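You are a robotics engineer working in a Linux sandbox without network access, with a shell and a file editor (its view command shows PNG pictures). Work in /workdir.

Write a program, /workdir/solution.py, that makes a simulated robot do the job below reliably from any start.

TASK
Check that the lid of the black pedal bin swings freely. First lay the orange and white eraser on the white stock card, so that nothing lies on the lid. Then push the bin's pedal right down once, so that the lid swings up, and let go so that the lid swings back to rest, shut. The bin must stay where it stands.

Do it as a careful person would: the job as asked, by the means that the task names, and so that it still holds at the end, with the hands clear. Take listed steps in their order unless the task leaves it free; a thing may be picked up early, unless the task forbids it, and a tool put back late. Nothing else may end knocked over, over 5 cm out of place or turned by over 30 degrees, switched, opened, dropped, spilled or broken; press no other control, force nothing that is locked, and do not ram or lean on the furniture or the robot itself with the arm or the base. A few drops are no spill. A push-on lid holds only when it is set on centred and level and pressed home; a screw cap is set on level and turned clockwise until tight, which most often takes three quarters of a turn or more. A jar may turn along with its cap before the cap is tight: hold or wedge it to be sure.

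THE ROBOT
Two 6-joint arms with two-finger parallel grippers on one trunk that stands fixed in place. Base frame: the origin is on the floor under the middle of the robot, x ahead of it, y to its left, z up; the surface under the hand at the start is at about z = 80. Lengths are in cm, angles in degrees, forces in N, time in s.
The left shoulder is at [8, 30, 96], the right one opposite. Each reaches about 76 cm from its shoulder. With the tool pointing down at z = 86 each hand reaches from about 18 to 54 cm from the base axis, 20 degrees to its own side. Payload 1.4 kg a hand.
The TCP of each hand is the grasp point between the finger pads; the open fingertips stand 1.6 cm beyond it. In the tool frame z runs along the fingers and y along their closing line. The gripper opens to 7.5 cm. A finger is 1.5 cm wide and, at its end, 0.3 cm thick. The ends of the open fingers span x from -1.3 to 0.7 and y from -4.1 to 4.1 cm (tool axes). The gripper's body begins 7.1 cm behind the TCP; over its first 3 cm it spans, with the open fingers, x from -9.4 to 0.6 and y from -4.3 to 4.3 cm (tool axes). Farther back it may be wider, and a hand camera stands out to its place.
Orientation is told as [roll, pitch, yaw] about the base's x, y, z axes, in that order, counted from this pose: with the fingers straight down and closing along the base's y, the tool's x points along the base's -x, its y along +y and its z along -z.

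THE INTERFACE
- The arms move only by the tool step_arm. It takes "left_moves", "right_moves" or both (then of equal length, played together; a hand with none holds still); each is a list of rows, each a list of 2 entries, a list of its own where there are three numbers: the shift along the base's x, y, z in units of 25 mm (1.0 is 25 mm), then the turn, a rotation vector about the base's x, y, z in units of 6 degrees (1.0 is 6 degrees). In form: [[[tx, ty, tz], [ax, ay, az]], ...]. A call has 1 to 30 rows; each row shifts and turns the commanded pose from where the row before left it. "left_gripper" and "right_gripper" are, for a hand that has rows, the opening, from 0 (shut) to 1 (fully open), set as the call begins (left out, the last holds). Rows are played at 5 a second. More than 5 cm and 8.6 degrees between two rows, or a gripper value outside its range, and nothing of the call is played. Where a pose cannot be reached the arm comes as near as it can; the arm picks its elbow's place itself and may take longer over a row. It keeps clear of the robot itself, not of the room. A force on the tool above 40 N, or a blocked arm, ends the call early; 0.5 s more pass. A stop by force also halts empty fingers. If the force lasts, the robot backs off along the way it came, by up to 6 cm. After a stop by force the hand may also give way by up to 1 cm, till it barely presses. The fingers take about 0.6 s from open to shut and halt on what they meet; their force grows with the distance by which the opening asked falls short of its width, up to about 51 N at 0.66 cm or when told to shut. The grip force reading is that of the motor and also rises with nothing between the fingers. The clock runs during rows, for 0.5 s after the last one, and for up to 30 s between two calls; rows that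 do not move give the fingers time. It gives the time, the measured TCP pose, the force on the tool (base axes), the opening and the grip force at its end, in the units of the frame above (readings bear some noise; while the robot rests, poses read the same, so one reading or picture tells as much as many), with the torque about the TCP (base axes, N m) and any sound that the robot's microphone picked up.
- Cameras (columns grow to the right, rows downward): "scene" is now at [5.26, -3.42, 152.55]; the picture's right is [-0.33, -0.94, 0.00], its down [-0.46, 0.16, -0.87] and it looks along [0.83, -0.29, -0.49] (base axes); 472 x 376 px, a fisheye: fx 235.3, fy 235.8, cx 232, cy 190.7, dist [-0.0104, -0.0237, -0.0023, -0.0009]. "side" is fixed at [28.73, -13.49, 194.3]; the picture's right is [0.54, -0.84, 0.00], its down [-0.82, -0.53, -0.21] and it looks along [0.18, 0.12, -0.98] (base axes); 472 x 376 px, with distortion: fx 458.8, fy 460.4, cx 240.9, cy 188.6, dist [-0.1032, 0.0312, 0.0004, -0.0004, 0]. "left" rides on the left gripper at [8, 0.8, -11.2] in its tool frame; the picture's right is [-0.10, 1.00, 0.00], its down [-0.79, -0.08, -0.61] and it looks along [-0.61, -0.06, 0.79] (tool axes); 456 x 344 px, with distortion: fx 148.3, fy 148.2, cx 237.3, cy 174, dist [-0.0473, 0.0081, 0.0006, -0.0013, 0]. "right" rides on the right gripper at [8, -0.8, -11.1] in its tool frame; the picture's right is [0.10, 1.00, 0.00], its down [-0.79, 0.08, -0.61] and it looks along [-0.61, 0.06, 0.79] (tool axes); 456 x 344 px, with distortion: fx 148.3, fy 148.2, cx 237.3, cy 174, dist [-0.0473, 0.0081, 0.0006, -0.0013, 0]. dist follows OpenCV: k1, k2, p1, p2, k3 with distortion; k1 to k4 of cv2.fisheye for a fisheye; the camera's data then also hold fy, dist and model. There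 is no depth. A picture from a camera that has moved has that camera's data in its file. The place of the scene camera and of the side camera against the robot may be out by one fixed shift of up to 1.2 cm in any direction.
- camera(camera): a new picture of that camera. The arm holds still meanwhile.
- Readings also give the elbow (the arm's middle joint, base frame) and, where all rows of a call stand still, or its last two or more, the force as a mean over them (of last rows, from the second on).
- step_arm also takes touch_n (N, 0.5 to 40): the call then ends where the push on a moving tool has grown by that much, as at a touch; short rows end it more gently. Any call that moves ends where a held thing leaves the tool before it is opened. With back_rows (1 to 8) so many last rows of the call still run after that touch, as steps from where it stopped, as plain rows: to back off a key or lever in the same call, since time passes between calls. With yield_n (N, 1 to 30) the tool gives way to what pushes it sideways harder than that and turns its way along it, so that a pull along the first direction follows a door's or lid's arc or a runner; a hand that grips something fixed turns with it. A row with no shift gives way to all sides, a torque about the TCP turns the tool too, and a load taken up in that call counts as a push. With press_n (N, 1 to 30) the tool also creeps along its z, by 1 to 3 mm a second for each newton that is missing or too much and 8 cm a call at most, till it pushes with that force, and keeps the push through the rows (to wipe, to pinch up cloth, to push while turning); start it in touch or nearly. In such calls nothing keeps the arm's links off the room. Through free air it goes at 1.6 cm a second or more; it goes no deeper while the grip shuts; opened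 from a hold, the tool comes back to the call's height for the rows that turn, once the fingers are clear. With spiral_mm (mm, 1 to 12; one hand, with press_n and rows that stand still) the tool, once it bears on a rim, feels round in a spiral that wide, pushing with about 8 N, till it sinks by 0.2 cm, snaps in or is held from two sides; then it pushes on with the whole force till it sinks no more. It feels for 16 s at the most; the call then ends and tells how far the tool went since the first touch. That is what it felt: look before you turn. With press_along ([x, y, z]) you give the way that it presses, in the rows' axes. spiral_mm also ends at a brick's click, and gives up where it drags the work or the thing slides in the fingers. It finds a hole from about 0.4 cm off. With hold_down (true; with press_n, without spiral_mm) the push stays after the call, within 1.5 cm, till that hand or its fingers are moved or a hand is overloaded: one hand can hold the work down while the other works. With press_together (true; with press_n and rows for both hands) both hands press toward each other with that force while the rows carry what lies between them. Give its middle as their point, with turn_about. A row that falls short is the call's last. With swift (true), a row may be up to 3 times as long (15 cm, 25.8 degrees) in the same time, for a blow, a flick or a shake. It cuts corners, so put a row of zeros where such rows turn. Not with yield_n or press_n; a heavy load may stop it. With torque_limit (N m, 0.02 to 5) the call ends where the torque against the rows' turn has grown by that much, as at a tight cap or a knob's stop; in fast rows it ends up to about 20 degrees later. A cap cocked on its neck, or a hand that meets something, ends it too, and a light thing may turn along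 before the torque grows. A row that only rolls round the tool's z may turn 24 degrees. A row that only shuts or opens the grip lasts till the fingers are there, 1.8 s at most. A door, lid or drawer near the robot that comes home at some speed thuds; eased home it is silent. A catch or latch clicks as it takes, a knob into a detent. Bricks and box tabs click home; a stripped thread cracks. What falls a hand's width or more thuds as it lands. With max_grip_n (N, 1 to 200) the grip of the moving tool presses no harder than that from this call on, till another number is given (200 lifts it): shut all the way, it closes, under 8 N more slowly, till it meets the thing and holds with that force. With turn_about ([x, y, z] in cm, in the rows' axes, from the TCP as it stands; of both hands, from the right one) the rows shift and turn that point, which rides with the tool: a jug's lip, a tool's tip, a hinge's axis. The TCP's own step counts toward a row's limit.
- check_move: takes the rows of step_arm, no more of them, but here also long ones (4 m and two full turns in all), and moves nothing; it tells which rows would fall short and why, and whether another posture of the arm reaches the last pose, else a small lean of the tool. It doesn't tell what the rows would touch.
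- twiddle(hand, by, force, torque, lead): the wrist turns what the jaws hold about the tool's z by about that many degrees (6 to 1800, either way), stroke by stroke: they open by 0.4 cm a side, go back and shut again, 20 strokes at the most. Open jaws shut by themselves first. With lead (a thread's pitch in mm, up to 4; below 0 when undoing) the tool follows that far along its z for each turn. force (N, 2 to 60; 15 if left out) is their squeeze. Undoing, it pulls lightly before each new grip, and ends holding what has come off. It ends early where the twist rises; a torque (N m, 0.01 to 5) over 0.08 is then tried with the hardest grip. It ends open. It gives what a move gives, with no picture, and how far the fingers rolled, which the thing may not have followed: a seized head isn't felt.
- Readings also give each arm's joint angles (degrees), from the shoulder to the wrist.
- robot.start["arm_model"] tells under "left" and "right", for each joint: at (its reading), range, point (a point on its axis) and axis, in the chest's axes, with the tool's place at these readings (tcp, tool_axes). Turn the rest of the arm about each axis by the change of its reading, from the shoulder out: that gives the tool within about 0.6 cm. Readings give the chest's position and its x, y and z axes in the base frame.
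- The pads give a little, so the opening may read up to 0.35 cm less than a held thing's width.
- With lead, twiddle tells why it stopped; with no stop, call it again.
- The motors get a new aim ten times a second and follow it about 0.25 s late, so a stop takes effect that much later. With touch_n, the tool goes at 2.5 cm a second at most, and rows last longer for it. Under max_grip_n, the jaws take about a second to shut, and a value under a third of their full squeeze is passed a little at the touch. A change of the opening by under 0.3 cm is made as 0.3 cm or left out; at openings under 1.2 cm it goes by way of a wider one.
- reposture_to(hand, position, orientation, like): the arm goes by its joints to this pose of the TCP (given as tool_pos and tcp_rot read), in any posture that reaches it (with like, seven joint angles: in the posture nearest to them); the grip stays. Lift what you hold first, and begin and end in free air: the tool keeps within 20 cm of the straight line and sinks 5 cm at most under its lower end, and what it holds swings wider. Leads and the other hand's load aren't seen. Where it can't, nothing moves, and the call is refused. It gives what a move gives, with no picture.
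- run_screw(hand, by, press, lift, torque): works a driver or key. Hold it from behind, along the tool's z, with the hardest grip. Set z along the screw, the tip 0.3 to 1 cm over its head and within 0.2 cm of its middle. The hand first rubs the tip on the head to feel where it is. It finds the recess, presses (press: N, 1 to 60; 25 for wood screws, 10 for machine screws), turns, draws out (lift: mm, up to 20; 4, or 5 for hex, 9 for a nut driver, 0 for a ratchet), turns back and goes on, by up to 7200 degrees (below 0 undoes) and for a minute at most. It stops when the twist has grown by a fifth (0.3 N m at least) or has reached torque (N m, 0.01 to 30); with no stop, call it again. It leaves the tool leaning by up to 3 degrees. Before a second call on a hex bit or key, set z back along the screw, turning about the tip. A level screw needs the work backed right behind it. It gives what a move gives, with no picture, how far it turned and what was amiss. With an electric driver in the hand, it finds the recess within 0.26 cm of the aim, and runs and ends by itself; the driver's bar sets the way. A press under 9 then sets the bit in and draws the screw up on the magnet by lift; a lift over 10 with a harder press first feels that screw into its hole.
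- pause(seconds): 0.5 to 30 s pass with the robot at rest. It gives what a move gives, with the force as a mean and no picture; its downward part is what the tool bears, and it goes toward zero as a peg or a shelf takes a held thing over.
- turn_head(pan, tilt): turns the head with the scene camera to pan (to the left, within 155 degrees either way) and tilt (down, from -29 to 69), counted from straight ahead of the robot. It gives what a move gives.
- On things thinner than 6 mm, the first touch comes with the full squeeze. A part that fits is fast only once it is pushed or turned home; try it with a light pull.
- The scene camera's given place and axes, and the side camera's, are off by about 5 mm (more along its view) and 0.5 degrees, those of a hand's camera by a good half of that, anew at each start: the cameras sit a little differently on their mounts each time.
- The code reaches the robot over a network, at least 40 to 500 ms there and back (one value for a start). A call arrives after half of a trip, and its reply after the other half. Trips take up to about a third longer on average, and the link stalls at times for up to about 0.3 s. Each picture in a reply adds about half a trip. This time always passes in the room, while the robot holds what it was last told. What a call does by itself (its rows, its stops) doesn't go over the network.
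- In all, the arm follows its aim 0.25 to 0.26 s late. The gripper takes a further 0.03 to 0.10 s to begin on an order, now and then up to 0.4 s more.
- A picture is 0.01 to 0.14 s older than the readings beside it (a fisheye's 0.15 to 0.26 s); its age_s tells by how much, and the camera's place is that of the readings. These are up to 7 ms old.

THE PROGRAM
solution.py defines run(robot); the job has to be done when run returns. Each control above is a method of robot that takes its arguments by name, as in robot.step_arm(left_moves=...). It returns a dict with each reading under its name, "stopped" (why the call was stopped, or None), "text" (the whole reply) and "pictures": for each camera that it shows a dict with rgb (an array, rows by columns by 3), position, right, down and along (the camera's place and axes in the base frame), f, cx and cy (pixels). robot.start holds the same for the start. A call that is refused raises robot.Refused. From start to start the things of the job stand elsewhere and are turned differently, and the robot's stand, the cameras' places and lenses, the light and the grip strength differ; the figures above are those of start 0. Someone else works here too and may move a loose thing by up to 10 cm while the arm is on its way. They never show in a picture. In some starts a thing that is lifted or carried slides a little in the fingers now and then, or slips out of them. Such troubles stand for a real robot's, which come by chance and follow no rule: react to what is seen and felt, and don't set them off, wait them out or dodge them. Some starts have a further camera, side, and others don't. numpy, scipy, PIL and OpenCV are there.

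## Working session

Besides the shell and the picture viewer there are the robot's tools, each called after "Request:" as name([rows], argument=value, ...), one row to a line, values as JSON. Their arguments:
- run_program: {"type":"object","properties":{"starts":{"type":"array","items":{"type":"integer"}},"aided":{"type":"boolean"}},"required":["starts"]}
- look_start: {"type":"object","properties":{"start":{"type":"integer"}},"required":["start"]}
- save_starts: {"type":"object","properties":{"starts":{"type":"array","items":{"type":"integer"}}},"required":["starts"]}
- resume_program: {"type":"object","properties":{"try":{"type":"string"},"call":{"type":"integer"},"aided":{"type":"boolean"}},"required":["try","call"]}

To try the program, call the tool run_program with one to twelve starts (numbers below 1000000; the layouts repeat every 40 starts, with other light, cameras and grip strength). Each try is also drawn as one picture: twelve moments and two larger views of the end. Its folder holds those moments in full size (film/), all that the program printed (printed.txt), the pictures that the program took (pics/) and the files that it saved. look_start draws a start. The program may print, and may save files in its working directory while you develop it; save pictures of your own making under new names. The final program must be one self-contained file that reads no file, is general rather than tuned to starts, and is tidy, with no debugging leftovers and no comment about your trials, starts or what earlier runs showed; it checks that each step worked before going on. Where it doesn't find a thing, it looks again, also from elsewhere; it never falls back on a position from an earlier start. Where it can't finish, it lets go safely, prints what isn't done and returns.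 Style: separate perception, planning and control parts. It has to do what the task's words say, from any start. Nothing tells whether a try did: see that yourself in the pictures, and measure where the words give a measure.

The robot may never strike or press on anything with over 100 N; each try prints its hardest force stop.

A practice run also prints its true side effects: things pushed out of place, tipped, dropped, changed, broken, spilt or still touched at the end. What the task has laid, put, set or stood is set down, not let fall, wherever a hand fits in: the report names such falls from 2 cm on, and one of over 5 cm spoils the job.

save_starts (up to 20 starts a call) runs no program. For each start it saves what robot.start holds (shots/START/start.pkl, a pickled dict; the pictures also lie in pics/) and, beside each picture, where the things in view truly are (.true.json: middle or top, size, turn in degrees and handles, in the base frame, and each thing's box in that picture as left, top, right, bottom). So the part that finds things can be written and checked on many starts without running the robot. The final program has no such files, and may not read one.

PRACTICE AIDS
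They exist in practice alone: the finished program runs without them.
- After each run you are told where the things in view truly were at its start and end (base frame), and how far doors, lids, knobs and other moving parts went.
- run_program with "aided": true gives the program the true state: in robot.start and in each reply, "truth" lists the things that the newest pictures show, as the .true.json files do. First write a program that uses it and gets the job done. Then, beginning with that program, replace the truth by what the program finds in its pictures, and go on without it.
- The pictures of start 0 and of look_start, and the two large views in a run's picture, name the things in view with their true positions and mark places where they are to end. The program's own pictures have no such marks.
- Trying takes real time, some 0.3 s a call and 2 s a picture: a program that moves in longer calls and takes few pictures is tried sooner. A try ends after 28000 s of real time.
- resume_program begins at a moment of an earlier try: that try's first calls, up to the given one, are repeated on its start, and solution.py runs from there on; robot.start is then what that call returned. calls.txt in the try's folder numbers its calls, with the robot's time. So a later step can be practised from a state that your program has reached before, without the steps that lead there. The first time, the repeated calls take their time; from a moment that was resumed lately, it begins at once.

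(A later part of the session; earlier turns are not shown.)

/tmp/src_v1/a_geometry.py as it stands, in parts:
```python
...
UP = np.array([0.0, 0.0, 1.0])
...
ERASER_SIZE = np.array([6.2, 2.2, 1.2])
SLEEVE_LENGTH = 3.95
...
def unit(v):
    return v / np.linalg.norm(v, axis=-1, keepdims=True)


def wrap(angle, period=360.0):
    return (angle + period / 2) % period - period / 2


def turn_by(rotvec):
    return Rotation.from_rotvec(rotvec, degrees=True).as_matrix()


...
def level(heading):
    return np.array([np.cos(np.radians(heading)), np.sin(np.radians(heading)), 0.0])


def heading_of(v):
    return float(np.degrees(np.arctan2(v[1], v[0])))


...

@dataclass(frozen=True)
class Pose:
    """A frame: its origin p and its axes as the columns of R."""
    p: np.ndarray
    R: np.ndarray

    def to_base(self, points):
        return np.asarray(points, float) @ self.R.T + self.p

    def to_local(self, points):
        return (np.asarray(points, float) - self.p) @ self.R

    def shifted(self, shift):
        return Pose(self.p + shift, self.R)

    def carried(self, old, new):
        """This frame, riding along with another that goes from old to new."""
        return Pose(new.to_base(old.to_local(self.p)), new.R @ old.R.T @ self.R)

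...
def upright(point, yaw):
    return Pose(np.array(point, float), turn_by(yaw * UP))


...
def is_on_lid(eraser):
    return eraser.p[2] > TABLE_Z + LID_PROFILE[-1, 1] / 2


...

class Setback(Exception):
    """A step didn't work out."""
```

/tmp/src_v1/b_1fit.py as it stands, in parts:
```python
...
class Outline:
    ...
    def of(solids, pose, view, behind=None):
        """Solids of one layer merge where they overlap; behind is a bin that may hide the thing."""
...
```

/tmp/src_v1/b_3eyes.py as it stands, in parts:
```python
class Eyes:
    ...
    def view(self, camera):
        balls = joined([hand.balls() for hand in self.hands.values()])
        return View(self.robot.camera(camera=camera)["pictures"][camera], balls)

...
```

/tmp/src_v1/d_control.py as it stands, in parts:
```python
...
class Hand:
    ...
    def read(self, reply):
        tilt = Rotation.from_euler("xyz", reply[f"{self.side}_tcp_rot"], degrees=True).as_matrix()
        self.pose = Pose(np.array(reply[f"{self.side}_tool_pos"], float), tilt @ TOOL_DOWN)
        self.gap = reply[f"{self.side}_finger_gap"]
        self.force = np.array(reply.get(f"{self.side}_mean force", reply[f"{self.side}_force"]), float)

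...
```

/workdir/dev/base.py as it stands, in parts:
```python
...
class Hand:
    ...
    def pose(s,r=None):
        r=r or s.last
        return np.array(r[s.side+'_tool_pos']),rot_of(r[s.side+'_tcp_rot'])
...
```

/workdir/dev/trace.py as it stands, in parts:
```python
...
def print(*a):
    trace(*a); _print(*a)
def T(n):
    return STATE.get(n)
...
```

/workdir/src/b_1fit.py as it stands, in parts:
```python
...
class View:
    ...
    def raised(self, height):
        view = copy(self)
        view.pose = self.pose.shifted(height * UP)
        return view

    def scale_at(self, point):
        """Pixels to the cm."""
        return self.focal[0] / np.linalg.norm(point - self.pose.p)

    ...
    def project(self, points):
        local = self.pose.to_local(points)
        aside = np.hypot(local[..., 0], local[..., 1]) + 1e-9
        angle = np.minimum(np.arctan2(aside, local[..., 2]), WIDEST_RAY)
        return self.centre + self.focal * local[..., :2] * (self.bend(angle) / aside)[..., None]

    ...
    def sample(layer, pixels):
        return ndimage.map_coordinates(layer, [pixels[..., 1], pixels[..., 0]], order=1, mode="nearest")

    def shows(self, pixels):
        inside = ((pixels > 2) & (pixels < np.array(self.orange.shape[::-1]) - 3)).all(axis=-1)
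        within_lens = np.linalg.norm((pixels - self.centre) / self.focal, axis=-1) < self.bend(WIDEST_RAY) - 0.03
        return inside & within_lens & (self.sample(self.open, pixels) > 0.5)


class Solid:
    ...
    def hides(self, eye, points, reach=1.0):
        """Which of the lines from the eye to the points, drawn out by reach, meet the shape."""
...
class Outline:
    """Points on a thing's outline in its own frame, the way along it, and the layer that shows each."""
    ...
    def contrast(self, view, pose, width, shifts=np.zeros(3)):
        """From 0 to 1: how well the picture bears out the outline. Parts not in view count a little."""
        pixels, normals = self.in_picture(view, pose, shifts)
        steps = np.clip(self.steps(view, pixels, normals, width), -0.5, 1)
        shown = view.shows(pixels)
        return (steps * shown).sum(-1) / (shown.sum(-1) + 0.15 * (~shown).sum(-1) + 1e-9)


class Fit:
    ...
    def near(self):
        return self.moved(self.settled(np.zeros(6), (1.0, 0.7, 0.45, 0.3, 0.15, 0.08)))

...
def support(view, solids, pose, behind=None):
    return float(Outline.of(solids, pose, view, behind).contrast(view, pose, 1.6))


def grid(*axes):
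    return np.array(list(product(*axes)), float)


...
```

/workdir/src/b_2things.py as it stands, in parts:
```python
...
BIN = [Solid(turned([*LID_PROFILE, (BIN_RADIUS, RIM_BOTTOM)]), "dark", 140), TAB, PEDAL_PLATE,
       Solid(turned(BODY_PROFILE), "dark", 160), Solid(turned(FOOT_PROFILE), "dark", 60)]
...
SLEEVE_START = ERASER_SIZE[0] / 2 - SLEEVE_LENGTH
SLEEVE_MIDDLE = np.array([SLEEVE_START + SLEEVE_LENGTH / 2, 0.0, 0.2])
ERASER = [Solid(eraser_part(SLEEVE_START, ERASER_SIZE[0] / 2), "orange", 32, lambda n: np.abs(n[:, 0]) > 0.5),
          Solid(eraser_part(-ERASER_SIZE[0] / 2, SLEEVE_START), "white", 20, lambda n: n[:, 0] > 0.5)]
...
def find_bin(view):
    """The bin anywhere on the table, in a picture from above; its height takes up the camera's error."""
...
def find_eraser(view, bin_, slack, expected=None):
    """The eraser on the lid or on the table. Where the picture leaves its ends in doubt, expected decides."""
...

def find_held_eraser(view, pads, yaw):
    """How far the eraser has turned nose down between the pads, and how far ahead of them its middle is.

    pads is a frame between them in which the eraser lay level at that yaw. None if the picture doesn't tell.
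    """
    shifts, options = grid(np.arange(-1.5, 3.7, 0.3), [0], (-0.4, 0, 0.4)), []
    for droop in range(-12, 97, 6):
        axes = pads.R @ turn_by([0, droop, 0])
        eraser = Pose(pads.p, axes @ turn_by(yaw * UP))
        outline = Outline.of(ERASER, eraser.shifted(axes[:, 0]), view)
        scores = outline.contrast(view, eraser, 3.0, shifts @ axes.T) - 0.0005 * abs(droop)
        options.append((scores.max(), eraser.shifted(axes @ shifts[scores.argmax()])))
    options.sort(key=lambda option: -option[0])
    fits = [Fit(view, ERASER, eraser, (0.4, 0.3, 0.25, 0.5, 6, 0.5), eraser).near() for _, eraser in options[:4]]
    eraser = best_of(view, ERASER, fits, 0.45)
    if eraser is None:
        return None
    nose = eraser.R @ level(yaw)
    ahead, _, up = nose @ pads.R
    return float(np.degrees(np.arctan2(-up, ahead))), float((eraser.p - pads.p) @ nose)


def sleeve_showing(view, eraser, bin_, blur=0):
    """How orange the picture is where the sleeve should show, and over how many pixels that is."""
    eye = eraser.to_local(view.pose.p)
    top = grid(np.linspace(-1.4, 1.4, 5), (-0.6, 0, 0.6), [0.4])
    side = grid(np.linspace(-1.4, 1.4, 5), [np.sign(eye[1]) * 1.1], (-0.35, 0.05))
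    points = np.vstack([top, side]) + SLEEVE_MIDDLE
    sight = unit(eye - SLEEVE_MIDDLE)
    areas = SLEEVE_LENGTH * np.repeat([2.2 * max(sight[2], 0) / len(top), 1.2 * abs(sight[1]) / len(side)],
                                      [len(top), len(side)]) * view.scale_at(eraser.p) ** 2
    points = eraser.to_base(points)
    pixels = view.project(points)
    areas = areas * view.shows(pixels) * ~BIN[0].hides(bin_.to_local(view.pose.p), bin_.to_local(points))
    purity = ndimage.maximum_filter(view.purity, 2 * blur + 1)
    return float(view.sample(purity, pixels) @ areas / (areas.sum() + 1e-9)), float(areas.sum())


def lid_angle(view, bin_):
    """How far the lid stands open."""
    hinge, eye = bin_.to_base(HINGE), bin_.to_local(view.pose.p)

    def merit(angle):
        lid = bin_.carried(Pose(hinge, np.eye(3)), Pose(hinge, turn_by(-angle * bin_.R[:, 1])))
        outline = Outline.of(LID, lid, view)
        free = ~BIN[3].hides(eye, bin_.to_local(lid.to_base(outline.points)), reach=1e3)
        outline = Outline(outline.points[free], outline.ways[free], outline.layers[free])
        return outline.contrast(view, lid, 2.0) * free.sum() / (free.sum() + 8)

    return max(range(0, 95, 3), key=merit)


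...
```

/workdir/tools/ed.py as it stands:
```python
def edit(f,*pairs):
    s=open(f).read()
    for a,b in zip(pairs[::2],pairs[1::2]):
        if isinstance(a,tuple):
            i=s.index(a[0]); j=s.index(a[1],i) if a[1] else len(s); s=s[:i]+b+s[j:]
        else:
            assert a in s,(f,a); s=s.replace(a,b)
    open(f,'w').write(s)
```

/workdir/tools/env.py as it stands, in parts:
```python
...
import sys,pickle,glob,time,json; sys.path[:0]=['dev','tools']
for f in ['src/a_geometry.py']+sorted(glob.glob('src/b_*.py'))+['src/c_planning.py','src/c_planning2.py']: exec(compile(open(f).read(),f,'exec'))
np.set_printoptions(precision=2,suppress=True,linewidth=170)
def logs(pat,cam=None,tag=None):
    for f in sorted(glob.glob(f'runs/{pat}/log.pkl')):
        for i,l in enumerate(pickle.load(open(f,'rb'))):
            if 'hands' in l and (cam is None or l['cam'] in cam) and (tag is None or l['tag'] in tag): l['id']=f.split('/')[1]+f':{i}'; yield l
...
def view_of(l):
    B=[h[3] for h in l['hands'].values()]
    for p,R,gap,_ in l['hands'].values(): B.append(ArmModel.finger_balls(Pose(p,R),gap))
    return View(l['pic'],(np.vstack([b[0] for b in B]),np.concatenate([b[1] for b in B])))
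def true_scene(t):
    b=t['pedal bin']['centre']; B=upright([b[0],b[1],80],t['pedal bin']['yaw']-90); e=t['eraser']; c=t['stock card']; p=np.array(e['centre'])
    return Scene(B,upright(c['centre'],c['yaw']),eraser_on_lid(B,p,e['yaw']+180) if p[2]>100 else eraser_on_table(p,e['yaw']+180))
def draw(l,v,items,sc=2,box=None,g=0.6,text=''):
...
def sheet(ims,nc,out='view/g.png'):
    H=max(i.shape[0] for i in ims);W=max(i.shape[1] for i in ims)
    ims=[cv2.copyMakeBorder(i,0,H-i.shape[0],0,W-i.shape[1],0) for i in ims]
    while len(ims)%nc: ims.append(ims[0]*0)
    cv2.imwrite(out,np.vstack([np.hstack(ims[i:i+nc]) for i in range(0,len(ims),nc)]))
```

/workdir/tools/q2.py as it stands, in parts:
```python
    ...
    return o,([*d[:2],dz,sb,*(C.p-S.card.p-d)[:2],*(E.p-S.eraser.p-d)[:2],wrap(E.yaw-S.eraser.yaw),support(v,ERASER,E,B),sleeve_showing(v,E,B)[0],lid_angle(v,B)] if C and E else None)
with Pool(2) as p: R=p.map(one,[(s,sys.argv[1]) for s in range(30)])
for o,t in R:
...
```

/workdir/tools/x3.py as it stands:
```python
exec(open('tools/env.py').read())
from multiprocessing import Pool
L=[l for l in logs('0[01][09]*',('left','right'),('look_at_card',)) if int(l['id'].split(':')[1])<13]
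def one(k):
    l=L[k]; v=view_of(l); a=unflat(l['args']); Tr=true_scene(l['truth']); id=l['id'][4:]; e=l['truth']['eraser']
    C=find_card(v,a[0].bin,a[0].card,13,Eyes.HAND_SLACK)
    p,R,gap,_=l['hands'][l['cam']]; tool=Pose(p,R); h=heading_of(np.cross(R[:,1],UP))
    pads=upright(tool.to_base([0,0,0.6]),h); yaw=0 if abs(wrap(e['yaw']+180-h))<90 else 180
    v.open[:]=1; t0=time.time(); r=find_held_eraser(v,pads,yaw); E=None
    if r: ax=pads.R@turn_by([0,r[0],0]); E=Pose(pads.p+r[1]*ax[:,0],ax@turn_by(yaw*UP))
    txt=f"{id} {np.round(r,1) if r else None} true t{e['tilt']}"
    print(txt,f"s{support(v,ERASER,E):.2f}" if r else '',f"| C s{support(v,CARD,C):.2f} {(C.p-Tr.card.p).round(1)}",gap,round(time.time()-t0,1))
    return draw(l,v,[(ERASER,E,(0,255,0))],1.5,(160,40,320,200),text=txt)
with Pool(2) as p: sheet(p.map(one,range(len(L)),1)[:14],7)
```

View /workdir/view/g.png

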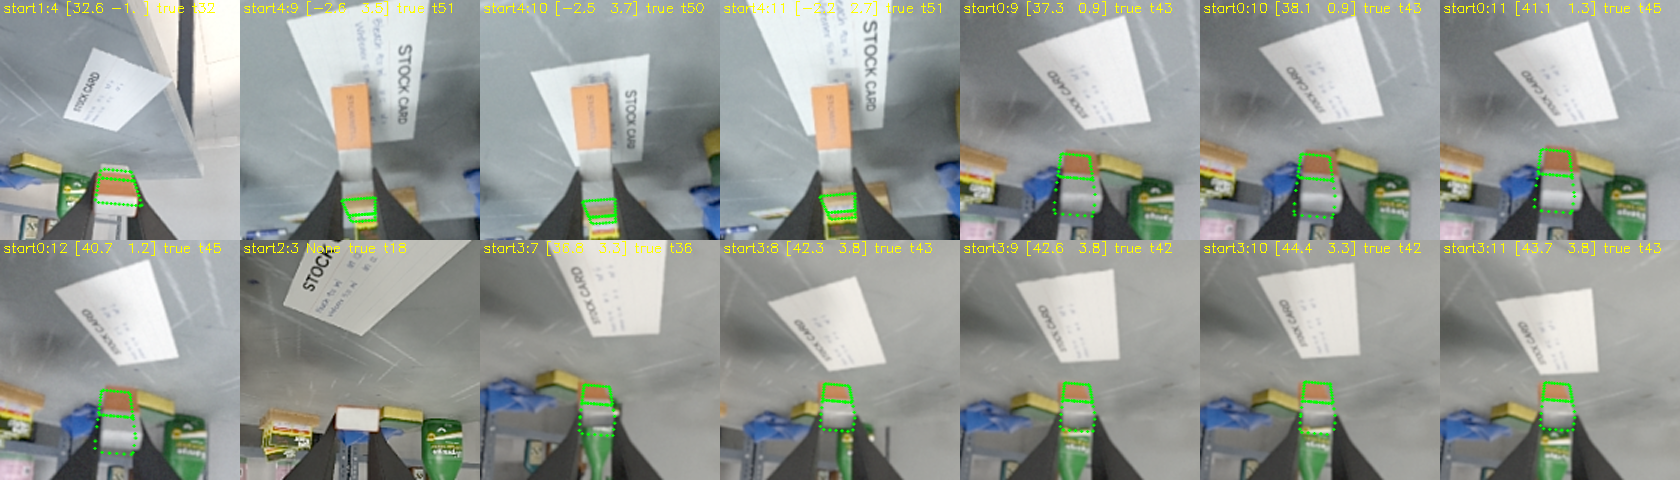

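```bash
cd /workdir; python3 - <<'E'
exec(open('tools/ed.py').read())
edit('src/a_geometry.py',
"class Setback(",'''@dataclass(frozen=True)
class Hold:
    """How the eraser sits in a hand.

    It is level when the fingers have that lean, with its middle so far ahead of the pads, and its yaw is so much
    more than their heading.
    """
    side: str
    lean: float
    ahead: float
    yaw: float

    @property
    def endwise(self):
        return abs(wrap(self.yaw, 180)) > 45


class Setback(''')
edit('src/b_2things.py',
("def find_held_eraser(","def sleeve_showing("),'''def find_held_eraser(view, pads, hold):
    """The hold as the hand's camera shows it, else as given. pads is where the hold has the eraser level."""
    shifts, options = grid(np.arange(-3.6, 3.7, 0.3), [0], (-0.4, 0, 0.4)), []
    for droop in range(-132, 73, 6):
        axes = pads.R @ turn_by([0, droop, 0])
        eraser = Pose(pads.p, axes @ turn_by(hold.yaw * UP))
        scores = (Outline.of(ERASER, eraser, view).contrast(view, eraser, 3.0, shifts @ axes.T)
                  - 0.0015 * abs(droop) - 0.02 * np.abs(shifts[:, 0] - hold.ahead))
        options.append((scores.max(), eraser.shifted(axes @ shifts[scores.argmax()])))
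    score, eraser = max(options, key=lambda option: option[0])
    eraser = Fit(view, ERASER, eraser, (0.4, 0.3, 0.25, 0.5, 5, 0.5), eraser).near()
    if score < 0.3 or sleeve_showing(view, eraser)[0] < 0.5:
        return hold
    nose = eraser.R @ level(hold.yaw)
    ahead, _, up = nose @ pads.R
    return replace(hold, lean=hold.lean + np.degrees(np.arctan2(-up, ahead)), ahead=(eraser.p - pads.p) @ nose)


''',
("def sleeve_showing(","def lid_angle("),'''def sleeve_showing(view, eraser, bin_=None, blur=0):
    """How orange the picture is where the sleeve should show, and over how many pixels that is."""
    sight = unit(eraser.to_local(view.pose.p) - SLEEVE_MIDDLE)
    along = np.linspace(-1.4, 1.4, 5)
    top = grid(along, (-0.6, 0, 0.6), [np.sign(sight[2]) * 0.6])
    side = grid(along, [np.sign(sight[1]) * 1.1], (-0.2, 0.2))
    points = eraser.to_base(np.vstack([top, side]) + SLEEVE_MIDDLE)
    faces = SLEEVE_LENGTH * ERASER_SIZE[1:] * np.abs(sight[:0:-1]) * view.scale_at(eraser.p) ** 2
    pixels = view.project(points)
    areas = np.repeat(faces / [len(top), len(side)], [len(top), len(side)]) * view.shows(pixels)
    if bin_:
        areas *= ~BIN[0].hides(bin_.to_local(view.pose.p), bin_.to_local(points))
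    purity = ndimage.maximum_filter(view.purity, 2 * blur + 1)
    return float(view.sample(purity, pixels) @ areas / (areas.sum() + 1e-9)), float(areas.sum())


''',
"SLEEVE_MIDDLE = np.array([SLEEVE_START + SLEEVE_LENGTH / 2, 0.0, 0.2])","SLEEVE_MIDDLE = np.array([SLEEVE_START + SLEEVE_LENGTH / 2, 0.0, 0.0])")
E
python3 - <<'E'
exec(open('/workdir/tools/ed.py').read())
edit('/workdir/tools/x3.py',("    v.open[:]=1","with Pool"),'''    lean=np.degrees(np.arccos(-R[2,2])); l0={'0':86,'1':80,'2':62,'3':86,'4':36,'5':83 if id.endswith(':8') else 36,'6':68}[id[5]]
    pads=Pose(pads.p,pads.R@turn_by([0,l0-lean,0])); H=Hold('x',l0,0.5,yaw)
    v.open[:]=1; r=find_held_eraser(v,pads,H)
    print(id,'same' if r is H else f'{r.lean-lean:.0f} a{r.ahead:.1f}','true',e['tilt'])
''',"with Pool(2) as p: sheet(p.map(one,range(len(L)),1)[:14],7)","with Pool(2) as p: p.map(one,range(len(L)),1)")
E
python3 tools/x3.py | sort | paste - - -; python3 tools/q2.py scene
```

```text
start0:10 same true 43	start0:11 same true 45	start0:12 same true 45
start0:9 37 a0.9 true 43	start1:4 35 a0.4 true 32	start2:3 same true 18
start3:10 44 a3.4 true 42	start3:11 44 a3.7 true 43	start3:12 43 a3.7 true 42
start3:7 38 a3.7 true 36	start3:8 42 a3.7 true 43	start3:9 42 a3.7 true 42
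start4:10 same true 50	start4:11 same true 51	start4:9 -73 a-3.2 true 51
start5:12 same true 6	start5:8 62 a0.1 true 38	start6:4 same true 23
 8 sc B[1.7 0.2] dz 3.2 y -0 s0.87 lid 0 C[-0.3  0.6] y  0 s1.00 E[ 0.7 -0.4] y  -0 s0.91 o0.81
bx by dz sb cx cy ex ey eyaw se pur lid
[ 0.59  0.08  1.15  0.89 -0.21  0.17  0.12 -0.1   0.28  0.92  0.86  0.8 ]
[0.63 0.51 0.65 0.05 0.2  0.16 0.2  0.16 2.25 0.06 0.07 1.33]
[-0.6  -1.2  -0.02  0.75 -0.63 -0.16 -0.22 -0.43 -5.91  0.82  0.67  0.  ]
[1.87 1.28 3.18 0.98 0.33 0.56 0.72 0.16 7.3  1.   0.99 3.  ]
```

```bash
cd /workdir; python3 - <<'E'
exec(open('tools/ed.py').read())
edit('src/b_2things.py',
("def find_held_eraser(","def sleeve_showing("),'''def find_held_eraser(view, pads, hold):
    """The hold as the hand's camera shows it, else as given. pads is where the hold has the eraser level."""
    def hold_of(eraser):
        nose = eraser.R @ level(hold.yaw)
        ahead, _, up = nose @ pads.R
        return replace(hold, lean=hold.lean + heading_of([ahead, -up]), ahead=(eraser.p - pads.p) @ nose)

    def merit(eraser):
        seen = hold_of(eraser)
        return support(view, ERASER, eraser) - 0.0015 * abs(seen.lean - hold.lean) - 0.02 * abs(seen.ahead - hold.ahead)

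    shifts, options = grid(np.arange(-3.6, 3.7, 0.3), [0], (-0.4, 0, 0.4)), []
    for droop in range(-132, 73, 8):
        axes = pads.R @ turn_by([0, droop, 0])
        eraser = Pose(pads.p, axes @ turn_by(hold.yaw * UP))
        scores = Outline.of(ERASER, eraser, view).contrast(view, eraser, 3.0, shifts @ axes.T)
        eraser = eraser.shifted(axes @ shifts[scores.argmax()])
        options.append(Fit(view, ERASER, eraser, (0.4, 0.3, 0.25, 0.5, 5, 0.5), eraser).near())
    eraser = max(options, key=merit)
    return hold_of(eraser) if support(view, ERASER, eraser) > 0.35 and sleeve_showing(view, eraser)[0] > 0.4 else hold


''')
E
python3 tools/x3.py | sort | paste - - -
```

```text
start0:10 38 a0.9 true 43	start0:11 41 a1.3 true 45	start0:12 41 a1.1 true 45
start0:9 same true 43	start1:4 35 a0.5 true 32	start2:3 same true 18
start3:10 43 a3.0 true 42	start3:11 same true 43	start3:12 43 a3.6 true 42
start3:7 same true 36	start3:8 same true 43	start3:9 43 a3.6 true 42
start4:10 same true 50	start4:11 -71 a-3.3 true 51	start4:9 -73 a-3.2 true 51
start5:12 7 a-0.2 true 6	start5:8 62 a0.1 true 38	start6:4 same true 23
```

```bash
cd /workdir; cat > tools/x4.py <<'E'
exec(open('tools/env.py').read())
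ims=[]
for run,i,l0 in (('009_start4',9,36),('009_start4',10,36),('010_start5',8,83),('010_start3',7,86),('010_start0',9,86),('010_start6',4,68)):
    l=list(logs(run))[i]; v=view_of(l); v.open[:]=1; e=l['truth']['eraser']
    p,R,gap,_=l['hands'][l['cam']]; tool=Pose(p,R); h=heading_of(np.cross(R[:,1],UP)); yaw=0 if abs(wrap(e['yaw']+180-h))<90 else 180
    lean=np.degrees(np.arccos(-R[2,2])); pads=upright(tool.to_base([0,0,0.6]),h)
    shifts,opt=grid(np.arange(-3.6,3.7,0.3),[0],(-0.4,0,0.4)),[]
    for droop in range(-96,97,8):
        axes=pads.R@turn_by([0,droop,0]); E=Pose(pads.p,axes@turn_by(yaw*UP))
        sc=Outline.of(ERASER,E,v).contrast(v,E,3.0,shifts@axes.T); E=E.shifted(axes@shifts[sc.argmax()])
        E=Fit(v,ERASER,E,(0.4,0.3,0.25,0.5,5,0.5),E).near(); n=E.R@level(yaw)@pads.R
        opt.append((support(v,ERASER,E),heading_of([n[0],-n[2]]),pads.to_local(E.p),sleeve_showing(v,E)[0],E))
    opt.sort(key=lambda o:-o[0]); print(l['id'],f'lean {lean:.0f} true',e['tilt'],' | '.join(f'{o[0]:.2f} {o[1]:.0f} {o[2].round(1)} p{o[3]:.2f}' for o in opt[:3]))
    ims.append(draw(l,v,[(ERASER,opt[0][4],(0,255,0))],3,(195,80,285,200)))
sheet(ims,6)
E
python3 tools/x4.py
```

```text
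009_start4:9 lean 36 true 51 0.91 -73 [-1.   0.  -3.1] p0.64 | 0.89 -69 [-0.9  0.  -3.1] p0.64 | 0.86 -72 [-0.4 -0.  -3.4] p0.63
009_start4:10 lean 35 true 50 0.80 -68 [-0.9  0.  -3.2] p0.61 | 0.80 -74 [-1.3  0.  -2.9] p0.61 | 0.80 -72 [-0.7  0.  -3.3] p0.61
010_start5:8 lean 42 true 38 0.77 61 [-0.3 -0.3 -0.3] p0.74 | 0.76 43 [-0.6 -0.3  0.2] p0.82 | 0.76 62 [-0.3 -0.3 -0.3] p0.74
010_start3:7 lean 48 true 36 0.82 8 [ 2.3 -0.  -0.7] p0.01 | 0.72 37 [ 2.4 -0.1 -2.2] p0.63 | 0.71 38 [ 2.8 -0.1 -2.3] p0.62
010_start0:9 lean 48 true 43 0.86 37 [ 0.5  0.3 -0.8] p0.55 | 0.81 40 [ 1.4  0.3 -1. ] p0.55 | 0.77 40 [ 2.   0.3 -1.1] p0.56
010_start6:4 lean 42 true 23 0.95 16 [ 0.5  0.  -0.1] p0.00 | 0.61 24 [-0.1  0.  -0.4] p0.26 | 0.54 28 [ 3.  -0.1 -1.3] p0.26
```

View /workdir/view/g.png

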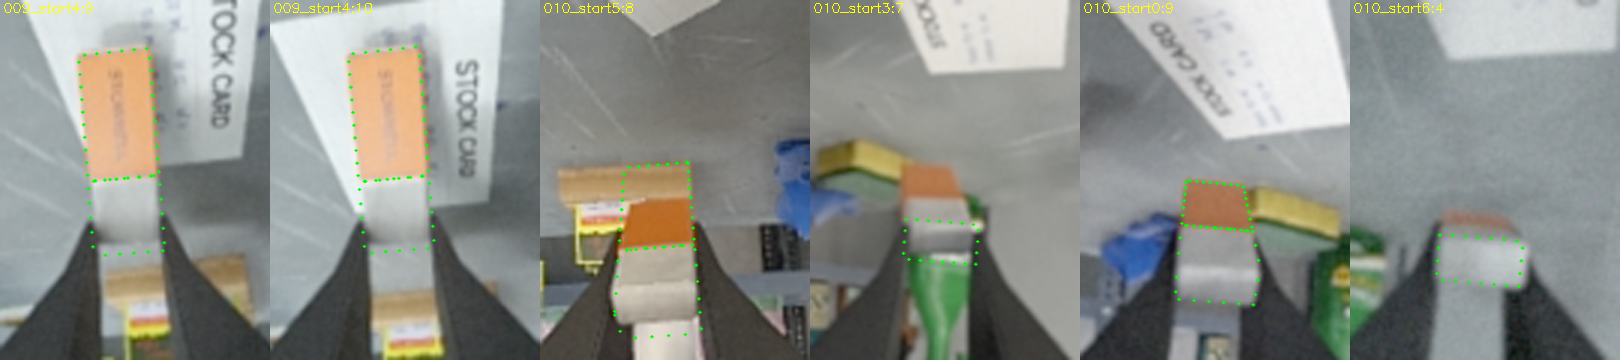

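```bash
cd /workdir; python3 - <<'E'
exec(open('tools/env.py').read())
for run in ('010_start7','010_start5','010_start2','010_start6','009_start4','009_start1'):
  for l in list(logs(run,None,('survey',)))[:8]:
    v=view_of(l); B=find_bin(v); v=v.raised(80-B.p[2]); B=B.shifted((80-B.p[2])*UP); T=true_scene(l['truth']); 
    if is_on_lid(T.eraser): continue
    E=find_eraser(v,B,(.05,.05)); d=B.p-T.bin.p
    E2=Fit(v,ERASER,T.eraser.shifted(d),(0.8,0.8,.05,.05,.05,10),behind=B).near()
    print(l['id'],E and f'{(E.p-T.eraser.p-d).round(1)} {wrap(E.yaw-T.eraser.yaw):.0f} s{support(v,ERASER,E,B):.2f} o{support(v,ERASER[:1],E,B):.2f} p{sleeve_showing(v,E,B)[0]:.2f}',f'| true-start {(E2.p-T.eraser.p-d).round(1)} s{support(v,ERASER,E2,B):.2f} o{support(v,ERASER[:1],E2,B):.2f}')
E
```

```text
010_start7:9 [-15.3 -41.   -0. ] -180 s0.47 o0.49 p0.53 | true-start [0.1 0.1 0. ] s0.98 o0.96
010_start7:11 [-15.  -41.1  -0. ] -169 s0.47 o0.45 p0.54 | true-start [0.1 0.1 0. ] s0.99 o0.97
010_start7:13 [-15. -41.  -0.] -169 s0.49 o0.47 p0.54 | true-start [0.1 0.1 0. ] s0.99 o0.97
010_start7:15 [-15.1 -41.   -0. ] -169 s0.49 o0.47 p0.54 | true-start [0.1 0.1 0. ] s0.98 o0.97
010_start5:9 [ 1.8  0.4 -0. ] 179 s0.68 o0.66 p0.57 | true-start [-0.3  0.3 -0. ] s0.54 o0.66
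010_start5:13 [ 1.8  0.7 -0. ] -177 s0.71 o0.69 p0.60 | true-start [-0.3  0.1 -0. ] s0.39 o0.69
010_start5:18 [ 1.7  0.7 -0. ] -177 s0.71 o0.70 p0.61 | true-start [-0.3  0.1 -0. ] s0.38 o0.70
010_start2:4 [-2.1 -1.   0. ] -178 s0.70 o0.91 p0.72 | true-start [-0.2 -0.1 -0. ] s0.61 o0.91
010_start2:9 [-2.1 -1.1  0. ] -178 s0.68 o0.92 p0.73 | true-start [-0.3 -0.1 -0. ] s0.61 o0.92
010_start6:5 [ 0.4  1.8 -0. ] 173 s0.83 o0.93 p0.72 | true-start [-0.1 -0.2 -0. ] s0.70 o0.94
010_start6:10 [ 0.4  1.9 -0. ] 173 s0.83 o0.93 p0.71 | true-start [-0.2 -0.1 -0. ] s0.70 o0.94
009_start4:6 [-0.2  0.3 -0. ] 4 s0.96 o0.97 p0.85 | true-start [-0.2  0.2 -0. ] s0.97 o0.97
009_start4:12 [-1.8 -0.7 -0. ] -123 s0.72 o0.81 p0.65 | true-start [-0.3  0.4 -0. ] s0.65 o0.89
009_start4:14 [-1.8 -0.7  0. ] -121 s0.72 o0.79 p0.63 | true-start [-0.3  0.4 -0. ] s0.65 o0.89
009_start4:19 [-1.8 -0.7  0. ] -122 s0.72 o0.80 p0.63 | true-start [-0.3  0.4 -0. ] s0.65 o0.89
009_start1:5 [-1.8 -1.4 -0. ] 168 s0.66 o0.86 p0.75 | true-start [-0.5 -0.1 -0. ] s0.62 o0.87
009_start1:10 [-1.8 -1.4 -0. ] 167 s0.66 o0.86 p0.76 | true-start [-0.6 -0.1 -0. ] s0.62 o0.87
```

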